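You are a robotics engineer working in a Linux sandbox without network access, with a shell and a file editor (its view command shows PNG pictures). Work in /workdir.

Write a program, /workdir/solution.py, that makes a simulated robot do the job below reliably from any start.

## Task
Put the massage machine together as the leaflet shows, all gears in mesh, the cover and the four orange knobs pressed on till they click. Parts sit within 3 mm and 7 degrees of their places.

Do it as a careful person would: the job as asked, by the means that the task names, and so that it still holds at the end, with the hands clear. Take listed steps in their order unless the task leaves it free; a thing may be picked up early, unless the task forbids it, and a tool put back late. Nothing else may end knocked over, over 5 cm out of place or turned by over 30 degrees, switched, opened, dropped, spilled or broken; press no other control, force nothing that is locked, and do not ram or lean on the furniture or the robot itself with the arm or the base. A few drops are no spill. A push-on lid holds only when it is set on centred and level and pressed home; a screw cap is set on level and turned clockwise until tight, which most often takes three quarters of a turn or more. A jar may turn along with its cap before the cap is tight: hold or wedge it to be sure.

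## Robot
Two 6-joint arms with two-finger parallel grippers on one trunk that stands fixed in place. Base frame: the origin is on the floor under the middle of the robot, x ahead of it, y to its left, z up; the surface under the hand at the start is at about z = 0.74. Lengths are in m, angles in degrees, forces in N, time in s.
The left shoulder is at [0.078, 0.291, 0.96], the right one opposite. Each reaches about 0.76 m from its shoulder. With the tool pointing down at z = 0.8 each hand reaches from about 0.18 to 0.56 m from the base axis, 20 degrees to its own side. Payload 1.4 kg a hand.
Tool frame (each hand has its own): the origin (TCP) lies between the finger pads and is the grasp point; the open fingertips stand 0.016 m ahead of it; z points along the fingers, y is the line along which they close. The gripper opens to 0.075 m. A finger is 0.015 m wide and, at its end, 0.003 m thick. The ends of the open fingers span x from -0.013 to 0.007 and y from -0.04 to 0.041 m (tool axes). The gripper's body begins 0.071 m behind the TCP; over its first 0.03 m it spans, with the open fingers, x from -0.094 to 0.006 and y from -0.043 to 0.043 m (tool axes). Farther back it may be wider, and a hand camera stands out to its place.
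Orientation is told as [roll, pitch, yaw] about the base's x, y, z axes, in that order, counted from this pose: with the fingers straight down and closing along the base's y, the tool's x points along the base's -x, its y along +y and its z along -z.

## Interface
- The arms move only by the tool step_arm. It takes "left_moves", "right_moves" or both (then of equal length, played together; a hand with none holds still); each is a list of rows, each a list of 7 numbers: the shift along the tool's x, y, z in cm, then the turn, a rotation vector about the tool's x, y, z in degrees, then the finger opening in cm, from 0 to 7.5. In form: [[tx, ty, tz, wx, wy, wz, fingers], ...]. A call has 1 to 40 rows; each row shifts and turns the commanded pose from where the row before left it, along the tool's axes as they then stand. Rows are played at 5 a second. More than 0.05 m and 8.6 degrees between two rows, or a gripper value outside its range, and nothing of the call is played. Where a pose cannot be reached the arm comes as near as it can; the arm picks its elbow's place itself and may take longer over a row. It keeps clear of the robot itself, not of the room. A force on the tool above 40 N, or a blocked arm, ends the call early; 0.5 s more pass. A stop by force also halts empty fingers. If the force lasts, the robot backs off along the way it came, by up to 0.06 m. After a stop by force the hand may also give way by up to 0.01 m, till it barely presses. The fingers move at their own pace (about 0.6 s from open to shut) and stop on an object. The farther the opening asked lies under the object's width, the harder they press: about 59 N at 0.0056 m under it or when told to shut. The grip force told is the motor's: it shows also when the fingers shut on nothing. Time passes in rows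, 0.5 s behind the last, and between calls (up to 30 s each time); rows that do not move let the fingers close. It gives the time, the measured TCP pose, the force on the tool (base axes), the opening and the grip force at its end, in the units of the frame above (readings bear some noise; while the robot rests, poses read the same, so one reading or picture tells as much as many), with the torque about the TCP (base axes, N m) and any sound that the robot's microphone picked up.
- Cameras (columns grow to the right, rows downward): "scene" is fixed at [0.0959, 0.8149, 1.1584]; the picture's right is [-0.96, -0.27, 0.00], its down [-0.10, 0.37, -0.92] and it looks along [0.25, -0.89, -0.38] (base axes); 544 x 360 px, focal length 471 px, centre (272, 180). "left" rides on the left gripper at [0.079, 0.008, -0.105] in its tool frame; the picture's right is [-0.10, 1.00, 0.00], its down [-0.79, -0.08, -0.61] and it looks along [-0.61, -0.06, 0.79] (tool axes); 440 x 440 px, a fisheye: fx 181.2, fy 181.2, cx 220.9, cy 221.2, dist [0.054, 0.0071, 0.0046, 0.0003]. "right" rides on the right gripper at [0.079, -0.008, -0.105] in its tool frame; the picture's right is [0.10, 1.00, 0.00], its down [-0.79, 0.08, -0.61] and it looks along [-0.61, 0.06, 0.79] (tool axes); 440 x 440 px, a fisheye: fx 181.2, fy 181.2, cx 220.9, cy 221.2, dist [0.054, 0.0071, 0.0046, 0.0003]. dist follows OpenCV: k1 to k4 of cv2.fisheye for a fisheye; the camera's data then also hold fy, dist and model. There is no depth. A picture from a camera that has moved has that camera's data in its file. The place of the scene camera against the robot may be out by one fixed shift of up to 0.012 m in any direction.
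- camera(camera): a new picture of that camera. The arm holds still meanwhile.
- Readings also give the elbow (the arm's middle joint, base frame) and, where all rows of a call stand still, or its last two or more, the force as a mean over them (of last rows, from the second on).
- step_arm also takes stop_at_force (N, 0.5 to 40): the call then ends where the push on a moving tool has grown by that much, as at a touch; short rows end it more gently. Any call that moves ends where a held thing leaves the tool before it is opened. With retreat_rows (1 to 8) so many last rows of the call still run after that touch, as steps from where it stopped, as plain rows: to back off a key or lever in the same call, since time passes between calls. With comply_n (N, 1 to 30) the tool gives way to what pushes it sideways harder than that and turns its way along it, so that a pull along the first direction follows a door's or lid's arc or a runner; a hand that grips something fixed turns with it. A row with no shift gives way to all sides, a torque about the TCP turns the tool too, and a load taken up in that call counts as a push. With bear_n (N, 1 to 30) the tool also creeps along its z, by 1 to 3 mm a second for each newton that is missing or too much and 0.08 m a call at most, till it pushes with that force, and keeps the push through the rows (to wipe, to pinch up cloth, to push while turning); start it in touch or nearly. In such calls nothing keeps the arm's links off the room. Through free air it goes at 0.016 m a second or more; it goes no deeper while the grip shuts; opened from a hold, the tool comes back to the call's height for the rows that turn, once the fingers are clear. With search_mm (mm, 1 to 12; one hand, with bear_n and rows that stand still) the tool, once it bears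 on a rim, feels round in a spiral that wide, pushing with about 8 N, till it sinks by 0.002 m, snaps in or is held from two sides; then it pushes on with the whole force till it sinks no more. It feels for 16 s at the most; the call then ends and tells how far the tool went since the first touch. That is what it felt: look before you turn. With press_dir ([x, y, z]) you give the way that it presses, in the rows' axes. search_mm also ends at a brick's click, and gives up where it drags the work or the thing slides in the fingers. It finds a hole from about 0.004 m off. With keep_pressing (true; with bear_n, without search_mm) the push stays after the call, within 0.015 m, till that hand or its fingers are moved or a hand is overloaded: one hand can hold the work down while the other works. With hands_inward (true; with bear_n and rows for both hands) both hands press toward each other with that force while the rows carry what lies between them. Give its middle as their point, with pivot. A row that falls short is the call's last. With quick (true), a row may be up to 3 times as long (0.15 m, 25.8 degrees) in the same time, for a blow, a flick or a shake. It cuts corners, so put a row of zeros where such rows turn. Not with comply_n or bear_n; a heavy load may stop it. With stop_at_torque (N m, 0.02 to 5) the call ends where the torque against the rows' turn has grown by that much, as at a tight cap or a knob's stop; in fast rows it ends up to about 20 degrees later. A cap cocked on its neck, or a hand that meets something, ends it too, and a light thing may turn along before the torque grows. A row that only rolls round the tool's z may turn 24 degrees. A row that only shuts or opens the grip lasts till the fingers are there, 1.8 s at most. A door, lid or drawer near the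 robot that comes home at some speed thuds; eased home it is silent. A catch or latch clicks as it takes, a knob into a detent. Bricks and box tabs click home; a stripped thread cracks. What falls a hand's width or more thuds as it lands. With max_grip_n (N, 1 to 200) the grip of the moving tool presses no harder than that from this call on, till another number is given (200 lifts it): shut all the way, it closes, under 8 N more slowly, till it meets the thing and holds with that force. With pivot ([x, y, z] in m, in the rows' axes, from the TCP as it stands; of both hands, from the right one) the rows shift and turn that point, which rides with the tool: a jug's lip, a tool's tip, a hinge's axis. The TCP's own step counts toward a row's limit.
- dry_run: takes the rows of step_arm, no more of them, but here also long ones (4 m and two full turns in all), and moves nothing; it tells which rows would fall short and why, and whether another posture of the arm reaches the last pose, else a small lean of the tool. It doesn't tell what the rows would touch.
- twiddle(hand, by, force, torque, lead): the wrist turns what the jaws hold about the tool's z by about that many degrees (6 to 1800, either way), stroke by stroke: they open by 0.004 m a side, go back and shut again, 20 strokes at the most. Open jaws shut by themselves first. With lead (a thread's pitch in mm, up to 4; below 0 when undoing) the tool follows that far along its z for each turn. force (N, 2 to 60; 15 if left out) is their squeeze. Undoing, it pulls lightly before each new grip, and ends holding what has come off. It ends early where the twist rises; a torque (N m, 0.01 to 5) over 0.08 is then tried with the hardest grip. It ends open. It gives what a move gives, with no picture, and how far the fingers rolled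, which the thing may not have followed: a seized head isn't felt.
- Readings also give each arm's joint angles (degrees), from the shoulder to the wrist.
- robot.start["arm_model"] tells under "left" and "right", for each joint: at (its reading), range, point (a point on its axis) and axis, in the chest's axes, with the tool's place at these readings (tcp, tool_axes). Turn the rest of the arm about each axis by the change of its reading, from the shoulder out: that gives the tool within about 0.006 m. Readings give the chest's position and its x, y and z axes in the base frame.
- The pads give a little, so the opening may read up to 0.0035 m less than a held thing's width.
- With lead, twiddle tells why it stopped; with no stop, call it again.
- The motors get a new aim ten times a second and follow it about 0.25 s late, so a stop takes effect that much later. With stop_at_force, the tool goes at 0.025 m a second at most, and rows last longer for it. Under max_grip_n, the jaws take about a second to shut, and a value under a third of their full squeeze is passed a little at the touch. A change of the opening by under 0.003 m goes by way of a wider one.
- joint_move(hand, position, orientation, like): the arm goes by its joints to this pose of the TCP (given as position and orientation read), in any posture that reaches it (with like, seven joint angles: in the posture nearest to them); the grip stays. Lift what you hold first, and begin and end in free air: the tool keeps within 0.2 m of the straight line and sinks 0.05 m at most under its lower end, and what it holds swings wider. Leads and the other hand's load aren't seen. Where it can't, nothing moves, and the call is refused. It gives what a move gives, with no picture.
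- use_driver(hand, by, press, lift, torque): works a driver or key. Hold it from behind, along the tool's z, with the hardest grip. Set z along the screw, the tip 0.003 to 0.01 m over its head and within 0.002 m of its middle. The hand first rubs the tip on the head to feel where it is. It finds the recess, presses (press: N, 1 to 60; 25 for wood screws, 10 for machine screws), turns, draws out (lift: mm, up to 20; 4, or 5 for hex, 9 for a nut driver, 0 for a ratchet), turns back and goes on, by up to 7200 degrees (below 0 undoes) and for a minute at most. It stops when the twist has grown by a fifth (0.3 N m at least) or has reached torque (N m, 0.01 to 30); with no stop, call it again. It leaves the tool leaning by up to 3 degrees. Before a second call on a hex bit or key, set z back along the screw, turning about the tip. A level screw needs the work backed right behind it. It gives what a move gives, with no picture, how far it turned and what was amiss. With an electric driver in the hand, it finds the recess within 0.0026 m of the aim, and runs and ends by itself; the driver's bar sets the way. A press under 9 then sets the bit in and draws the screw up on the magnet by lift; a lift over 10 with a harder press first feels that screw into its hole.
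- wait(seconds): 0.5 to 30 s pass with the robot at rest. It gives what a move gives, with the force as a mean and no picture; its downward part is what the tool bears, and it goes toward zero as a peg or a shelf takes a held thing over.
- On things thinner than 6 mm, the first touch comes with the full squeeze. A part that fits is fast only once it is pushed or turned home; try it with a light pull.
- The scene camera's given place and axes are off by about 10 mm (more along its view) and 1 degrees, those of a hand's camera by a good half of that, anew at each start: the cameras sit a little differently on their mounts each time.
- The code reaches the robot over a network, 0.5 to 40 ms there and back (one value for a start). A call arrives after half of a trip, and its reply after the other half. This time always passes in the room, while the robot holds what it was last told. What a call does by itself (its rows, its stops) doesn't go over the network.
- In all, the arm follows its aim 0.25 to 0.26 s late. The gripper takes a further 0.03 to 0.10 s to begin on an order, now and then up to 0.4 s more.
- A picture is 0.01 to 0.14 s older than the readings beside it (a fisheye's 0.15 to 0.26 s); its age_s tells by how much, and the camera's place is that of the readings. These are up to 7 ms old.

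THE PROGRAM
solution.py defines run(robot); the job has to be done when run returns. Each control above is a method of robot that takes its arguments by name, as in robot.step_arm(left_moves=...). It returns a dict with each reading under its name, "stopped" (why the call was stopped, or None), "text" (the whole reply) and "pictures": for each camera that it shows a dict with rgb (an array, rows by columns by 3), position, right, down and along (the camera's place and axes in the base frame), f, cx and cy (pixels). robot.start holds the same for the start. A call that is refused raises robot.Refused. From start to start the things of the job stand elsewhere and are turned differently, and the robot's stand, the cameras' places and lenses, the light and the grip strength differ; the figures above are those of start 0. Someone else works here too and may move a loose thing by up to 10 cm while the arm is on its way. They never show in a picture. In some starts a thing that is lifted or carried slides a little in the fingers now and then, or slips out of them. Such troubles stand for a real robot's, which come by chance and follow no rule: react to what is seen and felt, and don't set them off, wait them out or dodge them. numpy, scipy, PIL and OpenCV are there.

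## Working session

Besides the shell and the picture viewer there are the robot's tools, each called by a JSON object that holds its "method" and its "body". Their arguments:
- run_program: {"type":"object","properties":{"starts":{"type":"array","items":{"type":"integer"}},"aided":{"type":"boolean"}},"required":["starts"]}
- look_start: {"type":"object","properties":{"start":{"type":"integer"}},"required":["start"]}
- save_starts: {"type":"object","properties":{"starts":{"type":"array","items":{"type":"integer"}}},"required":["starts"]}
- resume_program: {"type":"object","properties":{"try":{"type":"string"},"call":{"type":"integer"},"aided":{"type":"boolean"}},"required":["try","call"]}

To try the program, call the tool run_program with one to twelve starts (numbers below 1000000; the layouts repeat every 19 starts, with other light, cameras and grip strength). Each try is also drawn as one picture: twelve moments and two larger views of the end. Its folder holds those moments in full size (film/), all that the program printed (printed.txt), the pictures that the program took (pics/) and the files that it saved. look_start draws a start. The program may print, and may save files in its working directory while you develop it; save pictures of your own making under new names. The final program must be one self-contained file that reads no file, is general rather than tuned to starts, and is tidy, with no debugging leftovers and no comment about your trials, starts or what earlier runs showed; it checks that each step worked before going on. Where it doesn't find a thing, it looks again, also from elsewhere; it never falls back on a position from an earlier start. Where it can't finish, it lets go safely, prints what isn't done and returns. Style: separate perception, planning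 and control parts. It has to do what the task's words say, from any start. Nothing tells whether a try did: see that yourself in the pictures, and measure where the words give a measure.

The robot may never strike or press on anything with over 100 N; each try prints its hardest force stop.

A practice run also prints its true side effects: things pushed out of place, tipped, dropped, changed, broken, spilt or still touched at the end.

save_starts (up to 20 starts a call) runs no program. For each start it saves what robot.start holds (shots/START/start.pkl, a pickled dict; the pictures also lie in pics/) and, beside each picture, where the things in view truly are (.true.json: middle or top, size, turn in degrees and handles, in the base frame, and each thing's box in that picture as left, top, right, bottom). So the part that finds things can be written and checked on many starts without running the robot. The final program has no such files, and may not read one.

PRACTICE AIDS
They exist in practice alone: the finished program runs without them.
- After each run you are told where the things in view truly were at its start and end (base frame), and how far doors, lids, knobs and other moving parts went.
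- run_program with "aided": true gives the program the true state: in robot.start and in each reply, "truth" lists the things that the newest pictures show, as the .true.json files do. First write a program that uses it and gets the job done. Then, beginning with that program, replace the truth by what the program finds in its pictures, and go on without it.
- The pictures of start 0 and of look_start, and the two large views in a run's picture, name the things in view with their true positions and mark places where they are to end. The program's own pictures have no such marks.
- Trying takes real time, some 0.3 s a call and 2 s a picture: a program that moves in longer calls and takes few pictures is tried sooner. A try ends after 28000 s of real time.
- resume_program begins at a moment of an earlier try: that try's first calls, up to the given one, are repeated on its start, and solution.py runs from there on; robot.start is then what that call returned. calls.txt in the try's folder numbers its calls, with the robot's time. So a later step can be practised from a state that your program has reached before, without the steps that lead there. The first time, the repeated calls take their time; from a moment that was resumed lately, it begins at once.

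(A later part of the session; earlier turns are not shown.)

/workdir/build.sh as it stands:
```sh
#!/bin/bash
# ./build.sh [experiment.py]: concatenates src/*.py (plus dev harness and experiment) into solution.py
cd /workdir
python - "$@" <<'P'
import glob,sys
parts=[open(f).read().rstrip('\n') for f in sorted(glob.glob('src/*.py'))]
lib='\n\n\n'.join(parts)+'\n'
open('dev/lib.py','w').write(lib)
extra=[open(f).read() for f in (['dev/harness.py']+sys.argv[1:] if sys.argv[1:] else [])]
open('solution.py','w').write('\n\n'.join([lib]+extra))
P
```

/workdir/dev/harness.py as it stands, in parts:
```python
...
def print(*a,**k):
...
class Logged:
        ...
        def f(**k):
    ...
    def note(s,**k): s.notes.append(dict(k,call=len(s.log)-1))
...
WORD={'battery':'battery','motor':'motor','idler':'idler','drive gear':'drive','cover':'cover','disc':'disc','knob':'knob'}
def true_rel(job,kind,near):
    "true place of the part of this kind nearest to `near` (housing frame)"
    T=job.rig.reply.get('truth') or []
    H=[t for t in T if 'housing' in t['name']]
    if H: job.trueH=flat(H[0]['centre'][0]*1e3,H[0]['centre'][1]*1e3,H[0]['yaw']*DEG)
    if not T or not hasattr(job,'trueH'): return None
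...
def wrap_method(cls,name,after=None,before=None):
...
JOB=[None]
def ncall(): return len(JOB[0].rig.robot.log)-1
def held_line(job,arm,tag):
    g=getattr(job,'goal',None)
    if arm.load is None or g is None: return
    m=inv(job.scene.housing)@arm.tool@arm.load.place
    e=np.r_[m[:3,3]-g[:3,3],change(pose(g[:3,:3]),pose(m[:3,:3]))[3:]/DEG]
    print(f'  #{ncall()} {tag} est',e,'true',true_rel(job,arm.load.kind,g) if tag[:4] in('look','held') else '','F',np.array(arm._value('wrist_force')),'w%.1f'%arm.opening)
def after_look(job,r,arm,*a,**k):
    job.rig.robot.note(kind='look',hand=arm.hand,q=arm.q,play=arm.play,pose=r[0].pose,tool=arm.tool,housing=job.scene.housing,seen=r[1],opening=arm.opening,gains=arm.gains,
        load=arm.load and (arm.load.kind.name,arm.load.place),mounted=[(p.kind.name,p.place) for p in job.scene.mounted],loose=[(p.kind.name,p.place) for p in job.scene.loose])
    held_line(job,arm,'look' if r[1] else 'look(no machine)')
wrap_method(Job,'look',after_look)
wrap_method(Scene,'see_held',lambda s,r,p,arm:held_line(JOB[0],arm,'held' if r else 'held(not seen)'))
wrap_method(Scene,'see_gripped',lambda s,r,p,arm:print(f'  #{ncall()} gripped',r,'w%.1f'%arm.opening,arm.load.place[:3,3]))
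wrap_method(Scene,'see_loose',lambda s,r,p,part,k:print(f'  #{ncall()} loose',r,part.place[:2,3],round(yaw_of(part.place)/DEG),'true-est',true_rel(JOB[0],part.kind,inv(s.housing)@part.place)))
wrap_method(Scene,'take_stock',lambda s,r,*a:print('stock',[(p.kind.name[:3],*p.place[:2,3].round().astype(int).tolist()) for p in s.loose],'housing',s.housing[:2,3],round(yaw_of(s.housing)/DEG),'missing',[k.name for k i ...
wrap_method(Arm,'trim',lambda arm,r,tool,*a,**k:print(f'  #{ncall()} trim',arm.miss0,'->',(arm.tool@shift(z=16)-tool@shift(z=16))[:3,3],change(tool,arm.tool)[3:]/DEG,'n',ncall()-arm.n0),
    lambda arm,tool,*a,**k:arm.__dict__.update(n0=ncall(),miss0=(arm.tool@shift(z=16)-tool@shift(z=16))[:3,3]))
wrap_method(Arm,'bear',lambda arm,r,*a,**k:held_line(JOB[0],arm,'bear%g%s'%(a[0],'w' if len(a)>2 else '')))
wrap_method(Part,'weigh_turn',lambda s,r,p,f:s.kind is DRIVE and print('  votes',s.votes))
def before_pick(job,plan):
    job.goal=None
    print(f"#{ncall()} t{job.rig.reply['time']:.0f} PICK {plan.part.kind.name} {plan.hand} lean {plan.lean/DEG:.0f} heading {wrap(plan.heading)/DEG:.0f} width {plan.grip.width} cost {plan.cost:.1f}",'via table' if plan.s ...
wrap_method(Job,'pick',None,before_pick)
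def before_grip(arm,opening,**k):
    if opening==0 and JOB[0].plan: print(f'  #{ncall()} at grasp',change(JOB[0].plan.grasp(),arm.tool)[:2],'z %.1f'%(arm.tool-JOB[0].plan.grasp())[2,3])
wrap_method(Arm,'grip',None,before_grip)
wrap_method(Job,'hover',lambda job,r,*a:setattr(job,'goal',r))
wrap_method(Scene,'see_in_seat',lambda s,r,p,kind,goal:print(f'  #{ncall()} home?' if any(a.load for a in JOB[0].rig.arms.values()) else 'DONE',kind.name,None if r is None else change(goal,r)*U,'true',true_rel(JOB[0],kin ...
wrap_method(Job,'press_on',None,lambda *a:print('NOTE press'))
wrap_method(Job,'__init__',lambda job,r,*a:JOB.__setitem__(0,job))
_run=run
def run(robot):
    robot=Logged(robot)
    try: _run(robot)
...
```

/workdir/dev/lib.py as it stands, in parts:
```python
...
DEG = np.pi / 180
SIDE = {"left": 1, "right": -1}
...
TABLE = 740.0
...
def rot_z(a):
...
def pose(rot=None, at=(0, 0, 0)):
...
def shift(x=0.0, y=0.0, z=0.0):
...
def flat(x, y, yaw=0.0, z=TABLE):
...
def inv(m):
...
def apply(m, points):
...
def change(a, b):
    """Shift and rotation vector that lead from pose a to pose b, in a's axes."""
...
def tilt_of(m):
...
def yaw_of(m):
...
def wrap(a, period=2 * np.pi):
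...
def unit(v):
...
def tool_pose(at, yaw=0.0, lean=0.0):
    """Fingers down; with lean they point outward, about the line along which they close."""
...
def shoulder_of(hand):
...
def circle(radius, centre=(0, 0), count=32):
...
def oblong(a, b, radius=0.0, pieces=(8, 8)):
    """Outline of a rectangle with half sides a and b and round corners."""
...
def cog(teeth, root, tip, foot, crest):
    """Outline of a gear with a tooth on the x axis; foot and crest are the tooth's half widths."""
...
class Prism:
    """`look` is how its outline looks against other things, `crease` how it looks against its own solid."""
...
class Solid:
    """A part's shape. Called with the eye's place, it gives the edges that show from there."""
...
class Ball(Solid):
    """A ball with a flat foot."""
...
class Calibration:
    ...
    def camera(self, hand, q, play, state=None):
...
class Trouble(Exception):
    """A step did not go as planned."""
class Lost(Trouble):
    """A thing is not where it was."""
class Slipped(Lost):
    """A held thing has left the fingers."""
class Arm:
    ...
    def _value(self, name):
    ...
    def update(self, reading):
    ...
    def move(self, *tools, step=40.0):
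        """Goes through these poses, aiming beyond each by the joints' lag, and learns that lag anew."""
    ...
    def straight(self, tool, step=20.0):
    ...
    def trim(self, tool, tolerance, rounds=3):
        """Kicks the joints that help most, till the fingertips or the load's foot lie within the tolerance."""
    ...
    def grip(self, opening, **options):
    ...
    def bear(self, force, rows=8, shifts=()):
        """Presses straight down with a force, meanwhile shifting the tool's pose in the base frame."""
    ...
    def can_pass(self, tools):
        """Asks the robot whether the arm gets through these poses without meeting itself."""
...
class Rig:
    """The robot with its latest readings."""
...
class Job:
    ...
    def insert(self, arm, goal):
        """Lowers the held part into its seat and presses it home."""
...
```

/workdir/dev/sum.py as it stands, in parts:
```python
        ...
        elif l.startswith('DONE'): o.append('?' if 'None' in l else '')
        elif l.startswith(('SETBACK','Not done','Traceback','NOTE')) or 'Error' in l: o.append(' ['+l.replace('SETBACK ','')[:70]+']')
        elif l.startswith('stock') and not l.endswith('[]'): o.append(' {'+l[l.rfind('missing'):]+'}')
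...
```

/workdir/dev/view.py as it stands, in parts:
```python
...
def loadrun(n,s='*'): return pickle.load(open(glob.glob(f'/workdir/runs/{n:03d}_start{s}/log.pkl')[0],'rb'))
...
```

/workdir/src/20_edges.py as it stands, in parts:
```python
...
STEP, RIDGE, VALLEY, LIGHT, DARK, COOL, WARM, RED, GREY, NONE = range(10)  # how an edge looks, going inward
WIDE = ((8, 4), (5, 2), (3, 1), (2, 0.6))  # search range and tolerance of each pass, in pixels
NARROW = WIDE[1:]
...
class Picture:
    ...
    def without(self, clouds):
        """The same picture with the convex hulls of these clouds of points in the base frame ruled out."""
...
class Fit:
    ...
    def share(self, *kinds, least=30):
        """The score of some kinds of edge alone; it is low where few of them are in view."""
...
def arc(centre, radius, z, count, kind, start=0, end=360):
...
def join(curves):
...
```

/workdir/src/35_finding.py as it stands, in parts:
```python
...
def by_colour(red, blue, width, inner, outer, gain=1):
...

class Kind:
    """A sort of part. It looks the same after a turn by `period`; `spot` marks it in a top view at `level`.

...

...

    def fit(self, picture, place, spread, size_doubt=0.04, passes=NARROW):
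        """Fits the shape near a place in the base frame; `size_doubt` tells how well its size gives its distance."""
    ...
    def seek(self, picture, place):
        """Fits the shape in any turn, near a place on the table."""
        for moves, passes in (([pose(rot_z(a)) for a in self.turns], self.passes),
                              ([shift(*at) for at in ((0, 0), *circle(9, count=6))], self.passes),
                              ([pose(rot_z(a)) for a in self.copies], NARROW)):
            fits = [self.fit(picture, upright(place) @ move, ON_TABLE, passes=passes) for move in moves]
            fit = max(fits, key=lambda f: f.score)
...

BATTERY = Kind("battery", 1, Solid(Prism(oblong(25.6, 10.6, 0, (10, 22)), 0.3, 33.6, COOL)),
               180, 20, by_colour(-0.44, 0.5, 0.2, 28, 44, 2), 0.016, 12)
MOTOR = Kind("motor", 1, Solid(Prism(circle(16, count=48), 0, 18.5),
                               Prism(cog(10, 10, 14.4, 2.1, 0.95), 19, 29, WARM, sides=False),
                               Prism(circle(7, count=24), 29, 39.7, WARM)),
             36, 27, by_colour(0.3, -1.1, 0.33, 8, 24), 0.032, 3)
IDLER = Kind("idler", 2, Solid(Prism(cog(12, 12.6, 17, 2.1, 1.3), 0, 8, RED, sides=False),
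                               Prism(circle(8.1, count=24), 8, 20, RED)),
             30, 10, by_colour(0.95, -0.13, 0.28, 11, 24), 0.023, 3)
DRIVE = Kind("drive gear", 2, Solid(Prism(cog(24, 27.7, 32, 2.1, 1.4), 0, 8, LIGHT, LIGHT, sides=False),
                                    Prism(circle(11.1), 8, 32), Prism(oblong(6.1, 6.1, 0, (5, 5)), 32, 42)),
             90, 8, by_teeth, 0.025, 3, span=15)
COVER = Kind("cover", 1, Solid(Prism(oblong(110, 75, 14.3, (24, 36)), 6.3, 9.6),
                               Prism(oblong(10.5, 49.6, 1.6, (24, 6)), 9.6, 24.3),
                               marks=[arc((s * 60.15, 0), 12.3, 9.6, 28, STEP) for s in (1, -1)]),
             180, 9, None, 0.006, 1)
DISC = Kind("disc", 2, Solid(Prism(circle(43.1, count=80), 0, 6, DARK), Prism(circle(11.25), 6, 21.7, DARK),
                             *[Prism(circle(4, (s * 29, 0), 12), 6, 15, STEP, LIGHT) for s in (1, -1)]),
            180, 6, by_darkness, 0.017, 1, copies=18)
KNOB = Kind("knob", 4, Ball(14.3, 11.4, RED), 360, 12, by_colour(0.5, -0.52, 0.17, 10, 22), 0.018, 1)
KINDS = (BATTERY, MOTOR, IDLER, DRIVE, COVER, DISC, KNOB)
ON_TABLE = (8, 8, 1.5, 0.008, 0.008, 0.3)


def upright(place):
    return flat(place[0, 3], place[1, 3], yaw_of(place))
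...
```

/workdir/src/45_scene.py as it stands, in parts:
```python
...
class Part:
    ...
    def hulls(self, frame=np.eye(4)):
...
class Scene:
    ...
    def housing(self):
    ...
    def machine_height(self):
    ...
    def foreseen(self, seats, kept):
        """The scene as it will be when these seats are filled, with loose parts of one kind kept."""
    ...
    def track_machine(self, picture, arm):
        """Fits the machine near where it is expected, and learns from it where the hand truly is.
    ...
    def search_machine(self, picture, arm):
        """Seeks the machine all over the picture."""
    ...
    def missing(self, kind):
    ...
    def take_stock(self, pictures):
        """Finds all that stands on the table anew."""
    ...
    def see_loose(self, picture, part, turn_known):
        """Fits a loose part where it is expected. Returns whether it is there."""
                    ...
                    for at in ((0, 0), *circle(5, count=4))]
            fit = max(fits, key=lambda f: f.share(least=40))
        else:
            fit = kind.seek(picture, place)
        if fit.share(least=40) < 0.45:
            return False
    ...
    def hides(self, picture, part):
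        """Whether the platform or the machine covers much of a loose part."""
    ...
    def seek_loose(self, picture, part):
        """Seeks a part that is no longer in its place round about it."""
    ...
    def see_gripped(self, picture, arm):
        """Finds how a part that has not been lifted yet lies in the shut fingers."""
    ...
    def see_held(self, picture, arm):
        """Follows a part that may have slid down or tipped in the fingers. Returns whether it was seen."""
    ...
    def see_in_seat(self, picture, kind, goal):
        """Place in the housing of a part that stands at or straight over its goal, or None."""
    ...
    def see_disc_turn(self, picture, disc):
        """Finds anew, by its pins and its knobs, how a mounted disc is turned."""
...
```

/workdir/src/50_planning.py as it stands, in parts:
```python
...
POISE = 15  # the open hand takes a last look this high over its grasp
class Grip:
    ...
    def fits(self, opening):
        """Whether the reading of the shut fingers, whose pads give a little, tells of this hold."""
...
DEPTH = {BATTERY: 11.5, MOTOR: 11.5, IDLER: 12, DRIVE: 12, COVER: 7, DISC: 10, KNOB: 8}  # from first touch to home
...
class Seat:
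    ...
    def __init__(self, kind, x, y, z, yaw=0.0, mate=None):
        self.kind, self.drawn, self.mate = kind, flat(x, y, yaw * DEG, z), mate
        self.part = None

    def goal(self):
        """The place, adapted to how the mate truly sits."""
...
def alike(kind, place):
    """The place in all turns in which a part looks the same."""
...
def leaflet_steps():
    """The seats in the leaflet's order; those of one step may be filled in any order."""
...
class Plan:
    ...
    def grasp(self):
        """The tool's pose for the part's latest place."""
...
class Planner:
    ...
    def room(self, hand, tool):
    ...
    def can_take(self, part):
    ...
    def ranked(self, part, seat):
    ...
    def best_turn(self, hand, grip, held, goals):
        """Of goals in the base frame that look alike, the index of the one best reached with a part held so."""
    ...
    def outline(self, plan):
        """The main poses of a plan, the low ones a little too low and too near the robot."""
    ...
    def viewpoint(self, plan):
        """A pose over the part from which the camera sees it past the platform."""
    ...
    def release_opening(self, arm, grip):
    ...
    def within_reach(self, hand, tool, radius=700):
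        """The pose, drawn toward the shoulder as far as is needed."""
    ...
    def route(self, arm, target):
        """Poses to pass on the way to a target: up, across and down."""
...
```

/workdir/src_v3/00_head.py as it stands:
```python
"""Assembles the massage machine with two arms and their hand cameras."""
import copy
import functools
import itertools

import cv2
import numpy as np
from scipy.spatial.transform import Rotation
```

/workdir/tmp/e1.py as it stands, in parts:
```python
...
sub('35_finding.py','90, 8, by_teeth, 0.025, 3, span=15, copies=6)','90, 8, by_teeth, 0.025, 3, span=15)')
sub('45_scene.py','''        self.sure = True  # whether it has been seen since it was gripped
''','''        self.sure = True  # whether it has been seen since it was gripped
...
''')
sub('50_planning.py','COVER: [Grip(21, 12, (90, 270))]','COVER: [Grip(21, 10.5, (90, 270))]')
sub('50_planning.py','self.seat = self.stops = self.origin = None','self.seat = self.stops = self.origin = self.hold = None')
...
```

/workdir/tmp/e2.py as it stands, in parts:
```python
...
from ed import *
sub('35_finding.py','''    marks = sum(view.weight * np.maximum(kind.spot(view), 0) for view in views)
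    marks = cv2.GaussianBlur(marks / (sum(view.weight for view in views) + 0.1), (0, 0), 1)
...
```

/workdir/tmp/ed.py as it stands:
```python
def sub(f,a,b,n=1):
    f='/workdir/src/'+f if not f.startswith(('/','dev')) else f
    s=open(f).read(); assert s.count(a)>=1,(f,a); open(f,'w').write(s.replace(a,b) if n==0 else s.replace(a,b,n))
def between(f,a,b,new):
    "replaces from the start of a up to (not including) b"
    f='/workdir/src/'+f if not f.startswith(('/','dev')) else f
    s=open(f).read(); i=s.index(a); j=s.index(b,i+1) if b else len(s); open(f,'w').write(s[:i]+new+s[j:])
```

```bash
cd /workdir; export OMP_NUM_THREADS=1 OPENBLAS_NUM_THREADS=1
cat > src/64_hands.py <<'E'
# ----------------------------------------------------------------------------
# Control: looking round, and picking up and setting down parts
# ----------------------------------------------------------------------------
SURVEY = ((40, 50, 930, 20, 0), (-20, 170, 890, -25, 0), (60, 330, 900, -20, 15), (130, 170, 890, 15, 25),
          (110, 0, 880, 35, 20), (10, -40, 860, -30, 5))  # ahead of and beside the machine, height, yaw, lean
SCATTER = (30, 30, 15, 15, 8)  # how far a repeated survey strays from these


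class Hands:
    """Both hands at work in the scene, one at a time; the other waits at its side."""

    def __init__(self, robot, scene, planner):
        self.scene, self.planner = scene, planner
        self.rig = Rig(robot, scene.calibration)
        self.arms, self.parked = self.rig.arms, set()
        self.random = np.random.default_rng(0)

    def look(self, arm, search=False):
        """Takes a picture and learns from the machine in it. Gives the picture and whether the machine was seen."""
        picture = arm.picture()
        clear = picture.without(arm.load.hulls(arm.tool)) if arm.load else picture
        seen = self.scene.track_machine(clear, arm) or (search and self.scene.search_machine(clear, arm))
        picture.pose = self.scene.calibration.camera(arm.hand, arm.q, arm.play)
        return picture, seen

    def go(self, arm, target):
        arm.move(*(self.planner.route(arm, target) if self.scene.leaflet is not None else [target]))

    def park(self, arm):
        if arm.hand not in self.parked:
            self.go(arm, tool_pose((270, 420 * SIDE[arm.hand], 950)))
            self.parked.add(arm.hand)

    def make_way(self, arm):
        for other in self.arms.values():
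            if other is not arm:
                self.park(other)

    def travel(self, arm, target):
        self.make_way(arm)
        self.parked.discard(arm.hand)
        self.go(arm, target)

    def rise(self, arm, height):
        arm.straight(self.planner.within_reach(arm.hand, shift(z=height) @ arm.tool))

    def survey(self, earlier, scatter):
        """Looks at the whole table with both hands and takes stock. Gives the views, with the earlier ones."""
        scene, views = self.scene, list(earlier)
        for arm in self.arms.values():
            views.append((self.look(arm, search=True)[0], arm.hand, arm.q, arm.play))
        for hand, arm in self.arms.items():
            arm.asked_opening = 75
            for ahead, beside, z, yaw, lean in SURVEY + self.random.uniform(-1, 1, (6, 5)) * SCATTER * scatter:
                at = scene.housing[:3, 3] + (ahead, SIDE[hand] * beside, z - TABLE)
                azimuth = np.arctan2(*(at - shoulder_of(hand))[1::-1])
                view = tool_pose(at, azimuth + SIDE[hand] * yaw * DEG, lean * DEG)
                self.travel(arm, self.planner.within_reach(hand, view))
                views.append((self.look(arm, search=True)[0], hand, arm.q, arm.play))
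        if not scene.machine_found:
            raise Lost("the housing was not found")
        for picture, *posture in views:
            picture.pose = scene.calibration.camera(*posture)
        scene.take_stock([view[0] for view in views])
        return views

    def inspect(self, plan):
        """Looks at a part from close by. Returns whether it still lies as it did when the plan was made."""
        arm, part, before = self.arms[plan.hand], plan.part, plan.part.place
        arm.asked_opening = plan.grip.wide
        self.travel(arm, self.planner.viewpoint(plan))
        picture, _ = self.look(arm)
        if self.scene.see_loose(picture, part, False):
            moved = change(before, part.place)
            turned = 0 if part.kind in (KNOB, MOTOR, IDLER) else wrap(moved[5], part.kind.period)
            return np.linalg.norm(moved[:2]) < 12 and abs(turned) < 0.15
        if not self.scene.seek_loose(picture, part):
            raise Lost(f"the {part.kind.name} is no longer in its place")
        return False

    def pick(self, plan):
        arm, part, scene = self.arms[plan.hand], plan.part, self.scene
        if np.linalg.norm((arm.tool - plan.grasp())[:2, 3]) > 12:
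            arm.straight(shift(z=(arm.tool - plan.grasp())[2, 3]) @ plan.grasp())
        arm.straight(shift(z=POISE) @ plan.grasp())
        picture, _ = self.look(arm)
        if not (scene.see_loose(picture, part, True) or scene.hides(picture, part)):
            raise Trouble(f"the {part.kind.name} is not between the fingers")
        arm.trim(shift(z=POISE) @ plan.grasp(), 2)
        for _ in range(3):
            arm.straight(plan.grasp())
            if (arm.tool - plan.grasp())[2, 3] < 2.5:
                break
        arm.trim(plan.grasp(), 2.5)
        arm.grip(0)
        if not plan.grip.fits(arm.opening):
            raise Trouble(f"the {part.kind.name} was not gripped")
        scene.loose.remove(part)
        plan.origin = upright(part.place)
        part.place, arm.load = inv(arm.tool) @ part.place @ pose(rot_z(plan.grip.skew)), part
        scene.see_gripped(self.look(arm)[0], arm)
        plan.hold = part.place
        self.rise(arm, 30)
        if not plan.grip.fits(arm.opening):
            raise Slipped(f"the {part.kind.name} slipped out of the fingers")

    def let_go(self, plan):
        """Opens the hand and lifts it off the part."""
        arm, part = self.arms[plan.hand], plan.part
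        arm.load, part.place = None, arm.tool @ part.place
        above = shift(z=part.kind.solid.height - plan.grip.tip + 16) @ arm.tool
        for _ in range(3):
            with contextlib.suppress(Slipped):
                arm.grip(self.planner.release_opening(arm, plan.grip))
                arm.straight(self.planner.within_reach(arm.hand, above))
                return

    def set_down(self, plan, stops):
        """Sets the held part on the table; one that has tipped too far to be levelled rights itself there."""
        arm, part = self.arms[plan.hand], plan.part
        stop = stops[self.planner.best_turn(arm.hand, plan.grip, plan.hold, stops) or 0]

        def low_over(height):
            holds = [between(part.place, plan.hold, share) for share in (0, 0.5, 1)]
            tool = max((stop @ inv(hold) for hold in holds), key=lambda t: min(self.planner.room(arm.hand, t), DEG))
            return shift(z=TABLE + height - apply(tool @ part.place, part.kind.solid.base)[:, 2].min()) @ tool

        self.travel(arm, low_over(30))
        self.scene.see_held(self.look(arm)[0], arm)
        arm.straight(low_over(5))
        arm.bear(3 if tilt_of(arm.tool @ part.place) < 4 * DEG else 8)
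        self.let_go(plan)
        part.place = upright(part.place)
        self.scene.loose.append(part)

    def give_up(self, plan):
        """Puts a part that is still held back where it was, and lifts the hand."""
        arm = self.arms[plan.hand]
        if arm.load and plan.grip.fits(arm.opening):
            self.rise(arm, 30)
            self.set_down(plan, alike(plan.part.kind, plan.origin))
        else:
            arm.load = None
            arm.grip(plan.grip.wide)
            self.rise(arm, 45)
E
cat > src/67_insertion.py <<'E'
# ----------------------------------------------------------------------------
# Control: putting a held part into its seat
# ----------------------------------------------------------------------------
LOOKOUTS = ((0, 0, 0), (55, 0, 35), (30, 90, 45), (30, -90, 45), (0, 0, 70))  # ahead of and beside a seat, higher
TRIES = (0, 0, 2, -2, 3.5, -3.5)  # offsets along the line of sight, where a picture tells least


class Insertion:
    def __init__(self, hands, plan):
        self.hands, self.scene, self.planner = hands, hands.scene, hands.planner
        self.plan, self.part, self.kind = plan, plan.part, plan.part.kind
        self.arm, self.clicks = hands.arms[plan.hand], hands.rig.clicks
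        self.turn = 0  # which of the turns that look alike the part goes in with

    @property
    def goal(self):
        return alike(self.kind, self.plan.seat.goal())[self.turn]

    @property
    def clicked(self):
        return self.hands.rig.clicks > self.clicks

    def held(self):
        """The held part's place in the housing."""
        return inv(self.scene.housing) @ self.arm.tool @ self.part.place

    def offset(self):
        return (self.held() - self.goal)[:3, 3]

    def tool_over(self, height, aside=(0, 0)):
        return self.scene.housing @ shift(*aside, height) @ self.goal @ inv(self.part.place)

    def look(self, search=False):
        """Looks at the machine and at the held part. Returns whether each was seen."""
        picture, seen = self.hands.look(self.arm, search)
        held = self.scene.see_held(picture, self.arm)
        if self.kind is KNOB and seen:
            self.scene.see_disc_turn(picture.without(self.part.hulls(self.arm.tool)), self.plan.seat.mate.part)
        return seen, held

    def hover(self, ahead=0, beside=0, higher=0):
        """Brings the held part over its seat, or near it."""
        goals = [self.scene.housing @ goal for goal in alike(self.kind, self.plan.seat.goal())]
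        self.turn = self.planner.best_turn(self.arm.hand, self.plan.grip, self.part.place, goals)
        if self.turn is None:
            raise Trouble(f"the {self.kind.name} cannot be put in as it is held")
        tool = self.tool_over(max(self.scene.machine_height() + 10 - self.goal[2, 3], DEPTH[self.kind] + 20))
        tool = pose(at=rot_z(yaw_of(tool)) @ (-ahead, beside, higher)) @ tool
        self.hands.travel(self.arm, self.planner.within_reach(self.arm.hand, tool))

    def carry(self):
        """Brings the held part over its seat, with a look at the machine on the way."""
        for lookout in LOOKOUTS[self.kind is COVER:]:
            self.hover(*lookout)
            if self.look(search=True)[0]:
                if np.linalg.norm(self.offset()[:2]) > 10:
                    self.hover()
                return
        raise Lost("the machine was not seen")

    def line_up(self, height, aside=(0, 0)):
        """Brings the held part level and straight over its goal."""
        for _ in range(3):
            self.arm.straight(self.tool_over(height, aside))
            if not self.look()[1] and self.kind is COVER:
                raise Trouble("the cover is not seen in the fingers")
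            miss = change(shift(*aside, height) @ self.goal, self.held())
            if np.linalg.norm(miss[:2]) < 7 and np.linalg.norm(miss[3:]) < (3 if self.kind is COVER else 7) * DEG:
                self.arm.trim(self.tool_over(height, aside), 0.7)
                return
        raise Trouble(f"the {self.kind.name} does not come over its seat")

    def wiggle(self, force):
        """Presses while the held part is led round a small circle and turned to and fro."""
        foot = pose(at=(self.arm.tool @ self.part.place)[:3, 3])
        radius, turn = (2.5 if self.kind is KNOB else 4), {IDLER: 6, DRIVE: 4, DISC: 5}.get(self.kind, 1.5) * DEG
        moves = [flat(radius * np.cos(a), radius * np.sin(a), turn * np.sin(a / 2), 0)
                 for a in np.linspace(0, 4 * np.pi, 15)]
        self.arm.bear(force, 20, [foot @ move @ inv(foot) for move in moves + [np.eye(4)]])

    def seen_in_seat(self):
        """The part's place against its goal in a new picture, or None."""
        place = self.scene.see_in_seat(self.hands.look(self.arm)[0], self.kind, self.goal)
        return None if place is None else inv(self.goal) @ place

    def is_down(self):
        """Whether the held part has gone all the way down, by what is felt and seen."""
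        felt, seen = self.offset()[2], self.seen_in_seat()
        return felt < 2.5 if seen is None else felt < 6 and seen[2, 3] < 4

    def lower(self):
        """Lowers the held part into its seat."""
        depth, drift = DEPTH[self.kind], np.zeros(2)
        if self.kind is COVER:
            self.line_up(31)
        for attempt, distance in enumerate(TRIES):
            if attempt or self.offset()[2] > depth + 26:
                self.arm.straight(self.tool_over(depth + 18))
            if attempt and self.kind is KNOB:
                self.look()
            aside = distance * unit((inv(self.scene.housing) @ self.arm.tool)[:2, 0])
            self.line_up(depth + 5, aside + drift)
            self.arm.bear(6)
            touch = self.offset()
            if touch[2] > 2 and not self.clicked:
                self.wiggle(6)
            for force in (14, 28):
                if self.kind is COVER and not self.clicked and self.offset()[2] < depth - 2:
                    self.arm.bear(force, 12)
            if self.clicked or (self.kind is not COVER and self.is_down()):
                return
            drift = np.clip(drift - 0.6 * (touch[:2] - aside), -2.5, 2.5)
            self.hands.rise(self.arm, depth + 4 - self.offset()[2])
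        raise Trouble(f"the {self.kind.name} does not go in")

    def press(self, force):
        """Presses on the released part with the shut fingertips, so that it can follow its seat."""
        arm = self.arm
        arm.grip(0)
        top = apply(self.scene.housing @ self.goal, (0, 0, self.kind.solid.height + (5 if self.kind is KNOB else 14)))
        tip = (np.clip(-40 * arm.tool[2, 0], -4, 4), 0, 16)
        over = pose(arm.tool[:3, :3], top - arm.tool[:3, :3] @ tip)
        arm.straight(over)
        arm.trim(over, 1.5)
        arm.bear(force, 12)
        self.hands.rise(arm, 20)

    def is_home(self):
        """Whether the released part has clicked or, if it has no catch, has stayed down. Notes how it is turned."""
        if self.kind in (COVER, KNOB):
            return self.clicked
        seen = self.seen_in_seat()
        if seen is not None:
            self.part.place = self.goal @ pose(rot_z(yaw_of(seen)))
        return seen is None or seen[2, 3] < 4.5

    def release(self):
        """Lets go of the part in its seat, and presses it home if it needs that."""
        seat = self.plan.seat
        self.part.place, seat.part = self.goal, self.part
        self.scene.mounted.append(self.part)
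        seat.done = self.is_home()
        for force in (10, 18, 28):
            if not seat.done:
                self.press(force)
                seat.done = self.is_home()
        if not seat.done and self.seen_in_seat() is None:
            self.scene.mounted.remove(self.part)
            seat.part = None
            raise Lost(f"the {self.kind.name} has left its seat")

    def run(self):
        self.carry()
        try:
            self.lower()
            self.hands.let_go(self.plan)
        except Slipped:
            self.hands.let_go(self.plan)
            if self.seen_in_seat() is None:
                raise
        self.release()
E
cat > src/70_job.py <<'E'
# ----------------------------------------------------------------------------
# The job: look round, then fetch, put in and check one part after the other
# ----------------------------------------------------------------------------
SETBACKS = 8  # so many may happen in one step of the leaflet


class Job:
    def __init__(self, robot):
        self.scene = Scene()
        self.planner = Planner(self.scene)
        self.hands = Hands(robot, self.scene, self.planner)
        self.steps = leaflet_steps()
        self.plan, self.failed = None, []

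    def find_all(self):
        """Looks round, and again from elsewhere while a part is missing."""
        views = []
        for scatter in (bool(self.scene.footing), 1, 1):
            views = self.hands.survey(views, scatter)
            if not any(map(self.scene.missing, KINDS)):
                break

    def choose(self, plans, kind):
        """The best of the plans that the robot finds clear of its own body."""
        def cost(plan):
            return plan.cost + 0.3 * (plan.hand in self.hands.parked) + sum(map(plan.is_like, self.failed))

        for plan in sorted(plans, key=cost):
            arm = self.hands.arms[plan.hand]
            self.hands.make_way(arm)
            if arm.can_pass(self.planner.outline(plan)):
                return plan
        raise Lost(f"no {kind.name} was found within reach")

    def fetch(self, kind, make_plans):
        """Takes a part to its seat, or to a stop on its way there."""
        for _ in range(4):
            plan = self.choose(make_plans(), kind)
            if self.hands.inspect(plan):
                break
        else:
            raise Trouble(f"the {kind.name} does not keep its place")
        self.plan = plan
        self.hands.pick(plan)
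        if plan.stops:
            self.hands.set_down(plan, plan.stops)
        else:
            Insertion(self.hands, plan).run()
        self.plan = None

    def fill(self, seat):
        while seat.part is None:
            self.fetch(seat.kind, lambda: [plan for part in self.scene.loose if part.kind is seat.kind
                                           for plan in self.planner.ranked(part, seat)[:40]])

    def clear_the_way(self):
        """Moves those discs and knobs to freer spots that the finished machine would put out of reach."""
        for index in (-2, -1):
            seat = self.steps[index][0]
            ahead = [other for step in self.steps[:len(self.steps) + index + 1] for other in step
                     if other is not seat and other.part is None]
            later = Planner(self.scene.foreseen(ahead, seat.kind))
            for part in [part for part in self.scene.loose if part.kind is seat.kind]:
                ways = functools.partial(self.planner.via_table, part, seat, later)
                if not later.can_take(part) and ways():
                    self.fetch(seat.kind, ways)

    def free_hand(self):
        """Gives up the plan that a setback has interrupted."""
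        if self.plan is not None:
            self.hands.give_up(self.plan)
            self.failed.append(self.plan)
            self.plan = None

    def do_step(self, seats):
        """Fills the seats of one step of the leaflet, and starts anew after a setback."""
        lost = not self.scene.machine_found
        for setback in itertools.count():
            try:
                self.free_hand()
                if lost:
                    self.find_all()
                    lost = False
                if seats[0].kind in (DRIVE, COVER) and setback < 2:
                    self.clear_the_way()
                for seat in np.roll(seats, -setback):
                    self.fill(seat)
                break
            except Trouble as trouble:
                if setback == SETBACKS:
                    raise
                print(f"Trying again, because {trouble}.")
                lost = lost or isinstance(trouble, Lost) or setback % 3 == 2
        if not all(seat.done for seat in seats):
            raise Trouble(f"a {seats[0].kind.name} cannot be pressed home")

    def withdraw(self):
        """Lets go of what is still held, and takes both hands away."""
        for action in (self.free_hand, *[functools.partial(self.hands.park, arm) for arm in self.hands.arms.values()]):
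            try:
                action()
            except Trouble as trouble:
                print(f"Could not withdraw fully, because {trouble}.")

    def left_to_do(self):
        return [seat.kind.name for seats in self.steps for seat in seats if not seat.done]


def run(robot):
    job = Job(robot)
    try:
        for seats in job.steps:
            job.do_step(seats)
    except Trouble as trouble:
        print(f"Stopped, because {trouble}. Not in place: {', '.join(job.left_to_do())}.")
    finally:
        job.withdraw()
E
python - <<'E'
import sys;sys.path.insert(0,'tmp')
from ed import *
sub('00_head.py','import copy\n','import contextlib\nimport copy\n')
sub('50_planning.py','''        self.part = None

    def goal''','''        self.part, self.done = None, False

    def goal''')
between('35_finding.py','class Kind:','    def fit(self, picture, place, spread','''@dataclasses.dataclass(eq=False)
class Kind:
    """A sort of part, and how it is found."""

    name: str
    count: int
    solid: Solid
    period: float  # it looks the same after a turn by this much
    spot: object  # marks it in a top view ...
    level: float  # ... that is drawn at this height over its foot
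    shrink: float  # by this share it looks smaller than its solid
    usual: float  # this share of its edges shows in a fair picture
    turns: tuple = (0,)  # its turn is sought from these degrees first ...
    fine_turns: tuple = (0,)  # ... and from these once its place is known

    def match(self, fit):
        return fit.share(least=40) / self.usual

''')
between('35_finding.py','''        for moves, passes in (([pose(rot_z(a)) for a in self.turns]''','''            fits = [self.fit(picture, upright(place)''','''        rough = WIDE if len(self.turns) > 6 else NARROW
        for moves, passes in (([pose(rot_z(a * DEG)) for a in self.turns], rough),
                              ([shift(*at) for at in ((0, 0), *circle(9, count=6))], rough),
                              ([pose(rot_z(a * DEG)) for a in self.fine_turns], NARROW)):
''')
between('35_finding.py','BATTERY = Kind(','KINDS = (','''BATTERY = Kind("battery", 1, Solid(Prism(oblong(25.6, 10.6, 0, (10, 22)), 0.3, 33.6, COOL)),
               period=180 * DEG, spot=by_colour(-0.44, 0.5, 0.2, 28, 44, 2), level=20, shrink=0.016, usual=0.78,
               turns=tuple(range(-90, 90, 15)))
MOTOR = Kind("motor", 1, Solid(Prism(circle(16, count=48), 0, 18.5),
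                               Prism(cog(10, 10, 14.4, 2.1, 0.95), 19, 29, WARM, sides=False),
                               Prism(circle(7, count=24), 29, 39.7, WARM)),
             period=36 * DEG, spot=by_colour(0.3, -1.1, 0.33, 8, 24), level=27, shrink=0.032, usual=0.65,
             turns=(-12, 0, 12))
IDLER = Kind("idler", 2, Solid(Prism(cog(12, 12.6, 17, 2.1, 1.3), 0, 8, RED, sides=False),
                               Prism(circle(8.1, count=24), 8, 20, RED)),
             period=30 * DEG, spot=by_colour(0.95, -0.13, 0.28, 11, 24), level=10, shrink=0.023, usual=0.63,
             turns=(-10, 0, 10))
DRIVE = Kind("drive gear", 2, Solid(Prism(cog(24, 27.7, 32, 2.1, 1.4), 0, 8, LIGHT, LIGHT, sides=False),
                                    Prism(circle(11.1), 8, 32), Prism(oblong(6.1, 6.1, 0, (5, 5)), 32, 42)),
             period=90 * DEG, spot=by_teeth, level=8, shrink=0.025, usual=0.5, turns=(-5, 0, 5))
COVER = Kind("cover", 1, Solid(Prism(oblong(110, 75, 14.3, (24, 36)), 6.3, 9.6),
                               Prism(oblong(10.5, 49.6, 1.6, (24, 6)), 9.6, 24.3),
                               marks=[arc((s * 60.15, 0), 12.3, 9.6, 28, STEP) for s in (1, -1)]),
             period=180 * DEG, spot=None, level=9, shrink=0.006, usual=0.69)
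DISC = Kind("disc", 2, Solid(Prism(circle(43.1, count=80), 0, 6, DARK), Prism(circle(11.25), 6, 21.7, DARK),
                             *[Prism(circle(4, (s * 29, 0), 12), 6, 15, STEP, LIGHT) for s in (1, -1)]),
            period=180 * DEG, spot=by_darkness, level=6, shrink=0.017, usual=0.65, fine_turns=tuple(range(0, 180, 10)))
KNOB = Kind("knob", 4, Ball(14.3, 11.4, RED),
            period=360 * DEG, spot=by_colour(0.5, -0.52, 0.17, 10, 22), level=12, shrink=0.018, usual=0.63)
''')
sub('00_head.py','import copy\n','import copy\nimport dataclasses\n')
sub('35_finding.py','''        fit = max(fits, key=lambda f: f.share(least=40))
        sureness = fit.share(least=40) * np.sqrt(marks[r, c])
        if sureness > 0.3 and fit.share(least=40) > 0.35:''','''        fit = max(fits, key=kind.match)
        sureness = kind.match(fit) * np.sqrt(marks[r, c])
        if sureness > 0.46 and kind.match(fit) > 0.54:''')
sub('45_scene.py','''            fit = max(fits, key=lambda f: f.share(least=40))
        else:
            fit = kind.seek(picture, place)
        if fit.share(least=40) < 0.45:''','''            fit = max(fits, key=kind.match)
        else:
            fit = kind.seek(picture, place)
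        if kind.match(fit) < 0.67:''')
# harness
H='/workdir/dev/harness.py'
between(H,'def true_rel',"    H=[t for t in T if 'housing'",'''def true_rel(job,kind,near):
    "true place of the part of this kind nearest to `near` (housing frame)"
    T=job.rig.reply.get('truth') or []
''')
between(H,'def held_line','_run=run','''def held_line(job,arm,tag):
    ins=getattr(job,'ins',None)
    if arm.load is None or ins is None or ins.turn is None: return
    g=ins.goal
    m=inv(job.scene.housing)@arm.tool@arm.load.place
    e=np.r_[m[:3,3]-g[:3,3],change(pose(g[:3,:3]),pose(m[:3,:3]))[3:]/DEG]
    print(f'  #{ncall()} {tag} est',e,'true',true_rel(job,arm.load.kind,g) if tag[:4] in('look','held') else '','F',np.array(arm._value('wrist_force')),'w%.1f'%arm.opening)
def after_look(job,r,arm,*a,**k):
    job.rig.robot.note(kind='look',hand=arm.hand,q=arm.q,play=arm.play,pose=r[0].pose,tool=arm.tool,housing=job.scene.housing,seen=r[1],opening=arm.opening,gains=arm.gains,
        load=arm.load and (arm.load.kind.name,arm.load.place),mounted=[(p.kind.name,p.place) for p in job.scene.mounted],loose=[(p.kind.name,p.place) for p in job.scene.loose])
    held_line(job,arm,'look' if r[1] else 'look(no machine)')
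wrap_method(Hands,'look',after_look)
wrap_method(Scene,'see_held',lambda s,r,p,arm:held_line(JOB[0],arm,'held' if r else 'held(not seen)'))
wrap_method(Scene,'see_gripped',lambda s,r,p,arm:print(f'  #{ncall()} gripped',r,'w%.1f'%arm.opening,arm.load.place[:3,3]))
wrap_method(Scene,'see_loose',lambda s,r,p,part,k:print(f'  #{ncall()} loose',r,part.place[:2,3],round(yaw_of(part.place)/DEG),'true-est',true_rel(JOB[0],part.kind,inv(s.housing)@part.place)))
wrap_method(Scene,'take_stock',lambda s,r,*a:print('stock',[(p.kind.name[:3],*p.place[:2,3].round().astype(int).tolist()) for p in s.loose],'housing',s.housing[:2,3],round(yaw_of(s.housing)/DEG),'missing',[k.name for k in KINDS if s.missing(k)]))
wrap_method(Scene,'see_disc_turn',lambda s,r,p,d:print(f'  #{ncall()} disc turn %.1f -> %.1f'%(d.y0/DEG,yaw_of(d.place)/DEG),'true-est',true_rel(JOB[0],DISC,d.place)),lambda s,p,d:setattr(d,'y0',yaw_of(d.place)))
wrap_method(Arm,'trim',lambda arm,r,tool,*a,**k:print(f'  #{ncall()} trim',arm.miss0,'->',(arm.tool@shift(z=16)-tool@shift(z=16))[:3,3],change(tool,arm.tool)[3:]/DEG,'n',ncall()-arm.n0),
    lambda arm,tool,*a,**k:arm.__dict__.update(n0=ncall(),miss0=(arm.tool@shift(z=16)-tool@shift(z=16))[:3,3]))
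wrap_method(Arm,'bear',lambda arm,r,*a,**k:held_line(JOB[0],arm,'bear%g%s'%(a[0],'w' if len(a)>2 else '')))
wrap_method(Part,'weigh_turn',lambda s,r,p,f:s.kind is DRIVE and print('  votes',s.votes))
def before_pick(job,plan):
    job.ins=None;job.plan=plan
    print(f"#{ncall()} t{job.rig.reply['time']:.0f} PICK {plan.part.kind.name} {plan.hand} lean {plan.lean/DEG:.0f} heading {wrap(plan.heading)/DEG:.0f} width {plan.grip.width} cost {plan.cost:.1f}",'via table' if plan.stops else '')
wrap_method(Hands,'pick',None,before_pick)
def before_grip(arm,opening,**k):
    if opening==0 and not JOB[0].ins: print(f'  #{ncall()} at grasp',change(JOB[0].plan.grasp(),arm.tool)[:2],'z %.1f'%(arm.tool-JOB[0].plan.grasp())[2,3])
wrap_method(Arm,'grip',None,before_grip)
wrap_method(Insertion,'__init__',lambda s,r,*a:setattr(JOB[0],'ins',s))
wrap_method(Scene,'see_in_seat',lambda s,r,p,kind,goal:print(f'  #{ncall()} home?' if any(a.load for a in JOB[0].rig.arms.values()) else 'DONE',kind.name,None if r is None else change(goal,r)*U,'true',true_rel(JOB[0],kind,goal)))
wrap_method(Insertion,'press',None,lambda s,f:print('PRESS',f))
wrap_method(Hands,'__init__',lambda job,r,*a:JOB.__setitem__(0,job))
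''')
sub('/workdir/dev/sum.py',"elif l.startswith(('SETBACK','Not done','Traceback','NOTE')) or 'Error' in l: o.append(' ['+l.replace('SETBACK ','')[:70]+']')","elif l.startswith('PRESS'): o.append('p')\n        elif l.startswith(('SETBACK','Trying','Stopped','Could not','Traceback')) or 'Error' in l: o.append(' ['+l.replace('Trying again, because ','')[:70]+']')")
E
./build.sh dev/none.py; python -c "
import sys;sys.path.insert(0,'/workdir');import solution"; cat > dev/stocktest.py <<'E'
from stock import *
import time
for d in sorted(g for r in sys.argv[1:] for g in glob.glob(f'/workdir/runs/{int(r):03d}_start*')):
    run,s=int(d.split('/')[-1][:3]),int(d.split('start')[1]);L,N=loadrun(run,s)
    sc,P=survey(run,s);sc.take_stock(P)
    from held import WORD
    T={}
    for n in N[:14]:
        for t in L[n['call']][2].get('truth') or []: T[(t['name'],round(t['centre'][0],2),round(t['centre'][1],2))]=np.array(t['centre'][:2])*1e3
    bad=[(p.kind.name,p.place[:2,3].round()) for p in sc.loose if T and min([np.linalg.norm(c-p.place[:2,3]) for k,c in T.items() if WORD[p.kind.name] in k[0]]+[99])>25]
    print(s,[k.name for k in KINDS if sc.missing(k)],bad,end=' | ',flush=True)
E
cd dev; time python stocktest.py 21 22
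```

```text
0 [] [] | 10 [] [] | 11 [] [] | 13 [] [] | 3 [] [] | 7 [] [] | 1 [] [] | 12 [] [] | 15 [] [] | 16 [] [] | 17 [] [] | 18 [] [] | 2 [] [] | 4 [] [] | 5 [] [] | 6 [] [] | 8 [] [] | 9 [] [] | 
real	4m20.243s
user	4m22.023s
sys	0m1.887s
```

```bash
cd /workdir; python - <<'E'
import sys;sys.path.insert(0,'tmp')
from ed import *
sub('67_insertion.py','''                self.press(force)
                seat.done''','''                with contextlib.suppress(Trouble):
                    self.press(force)
                seat.done''')
E
./build.sh dev/none.py
```

```text
(no output)
```

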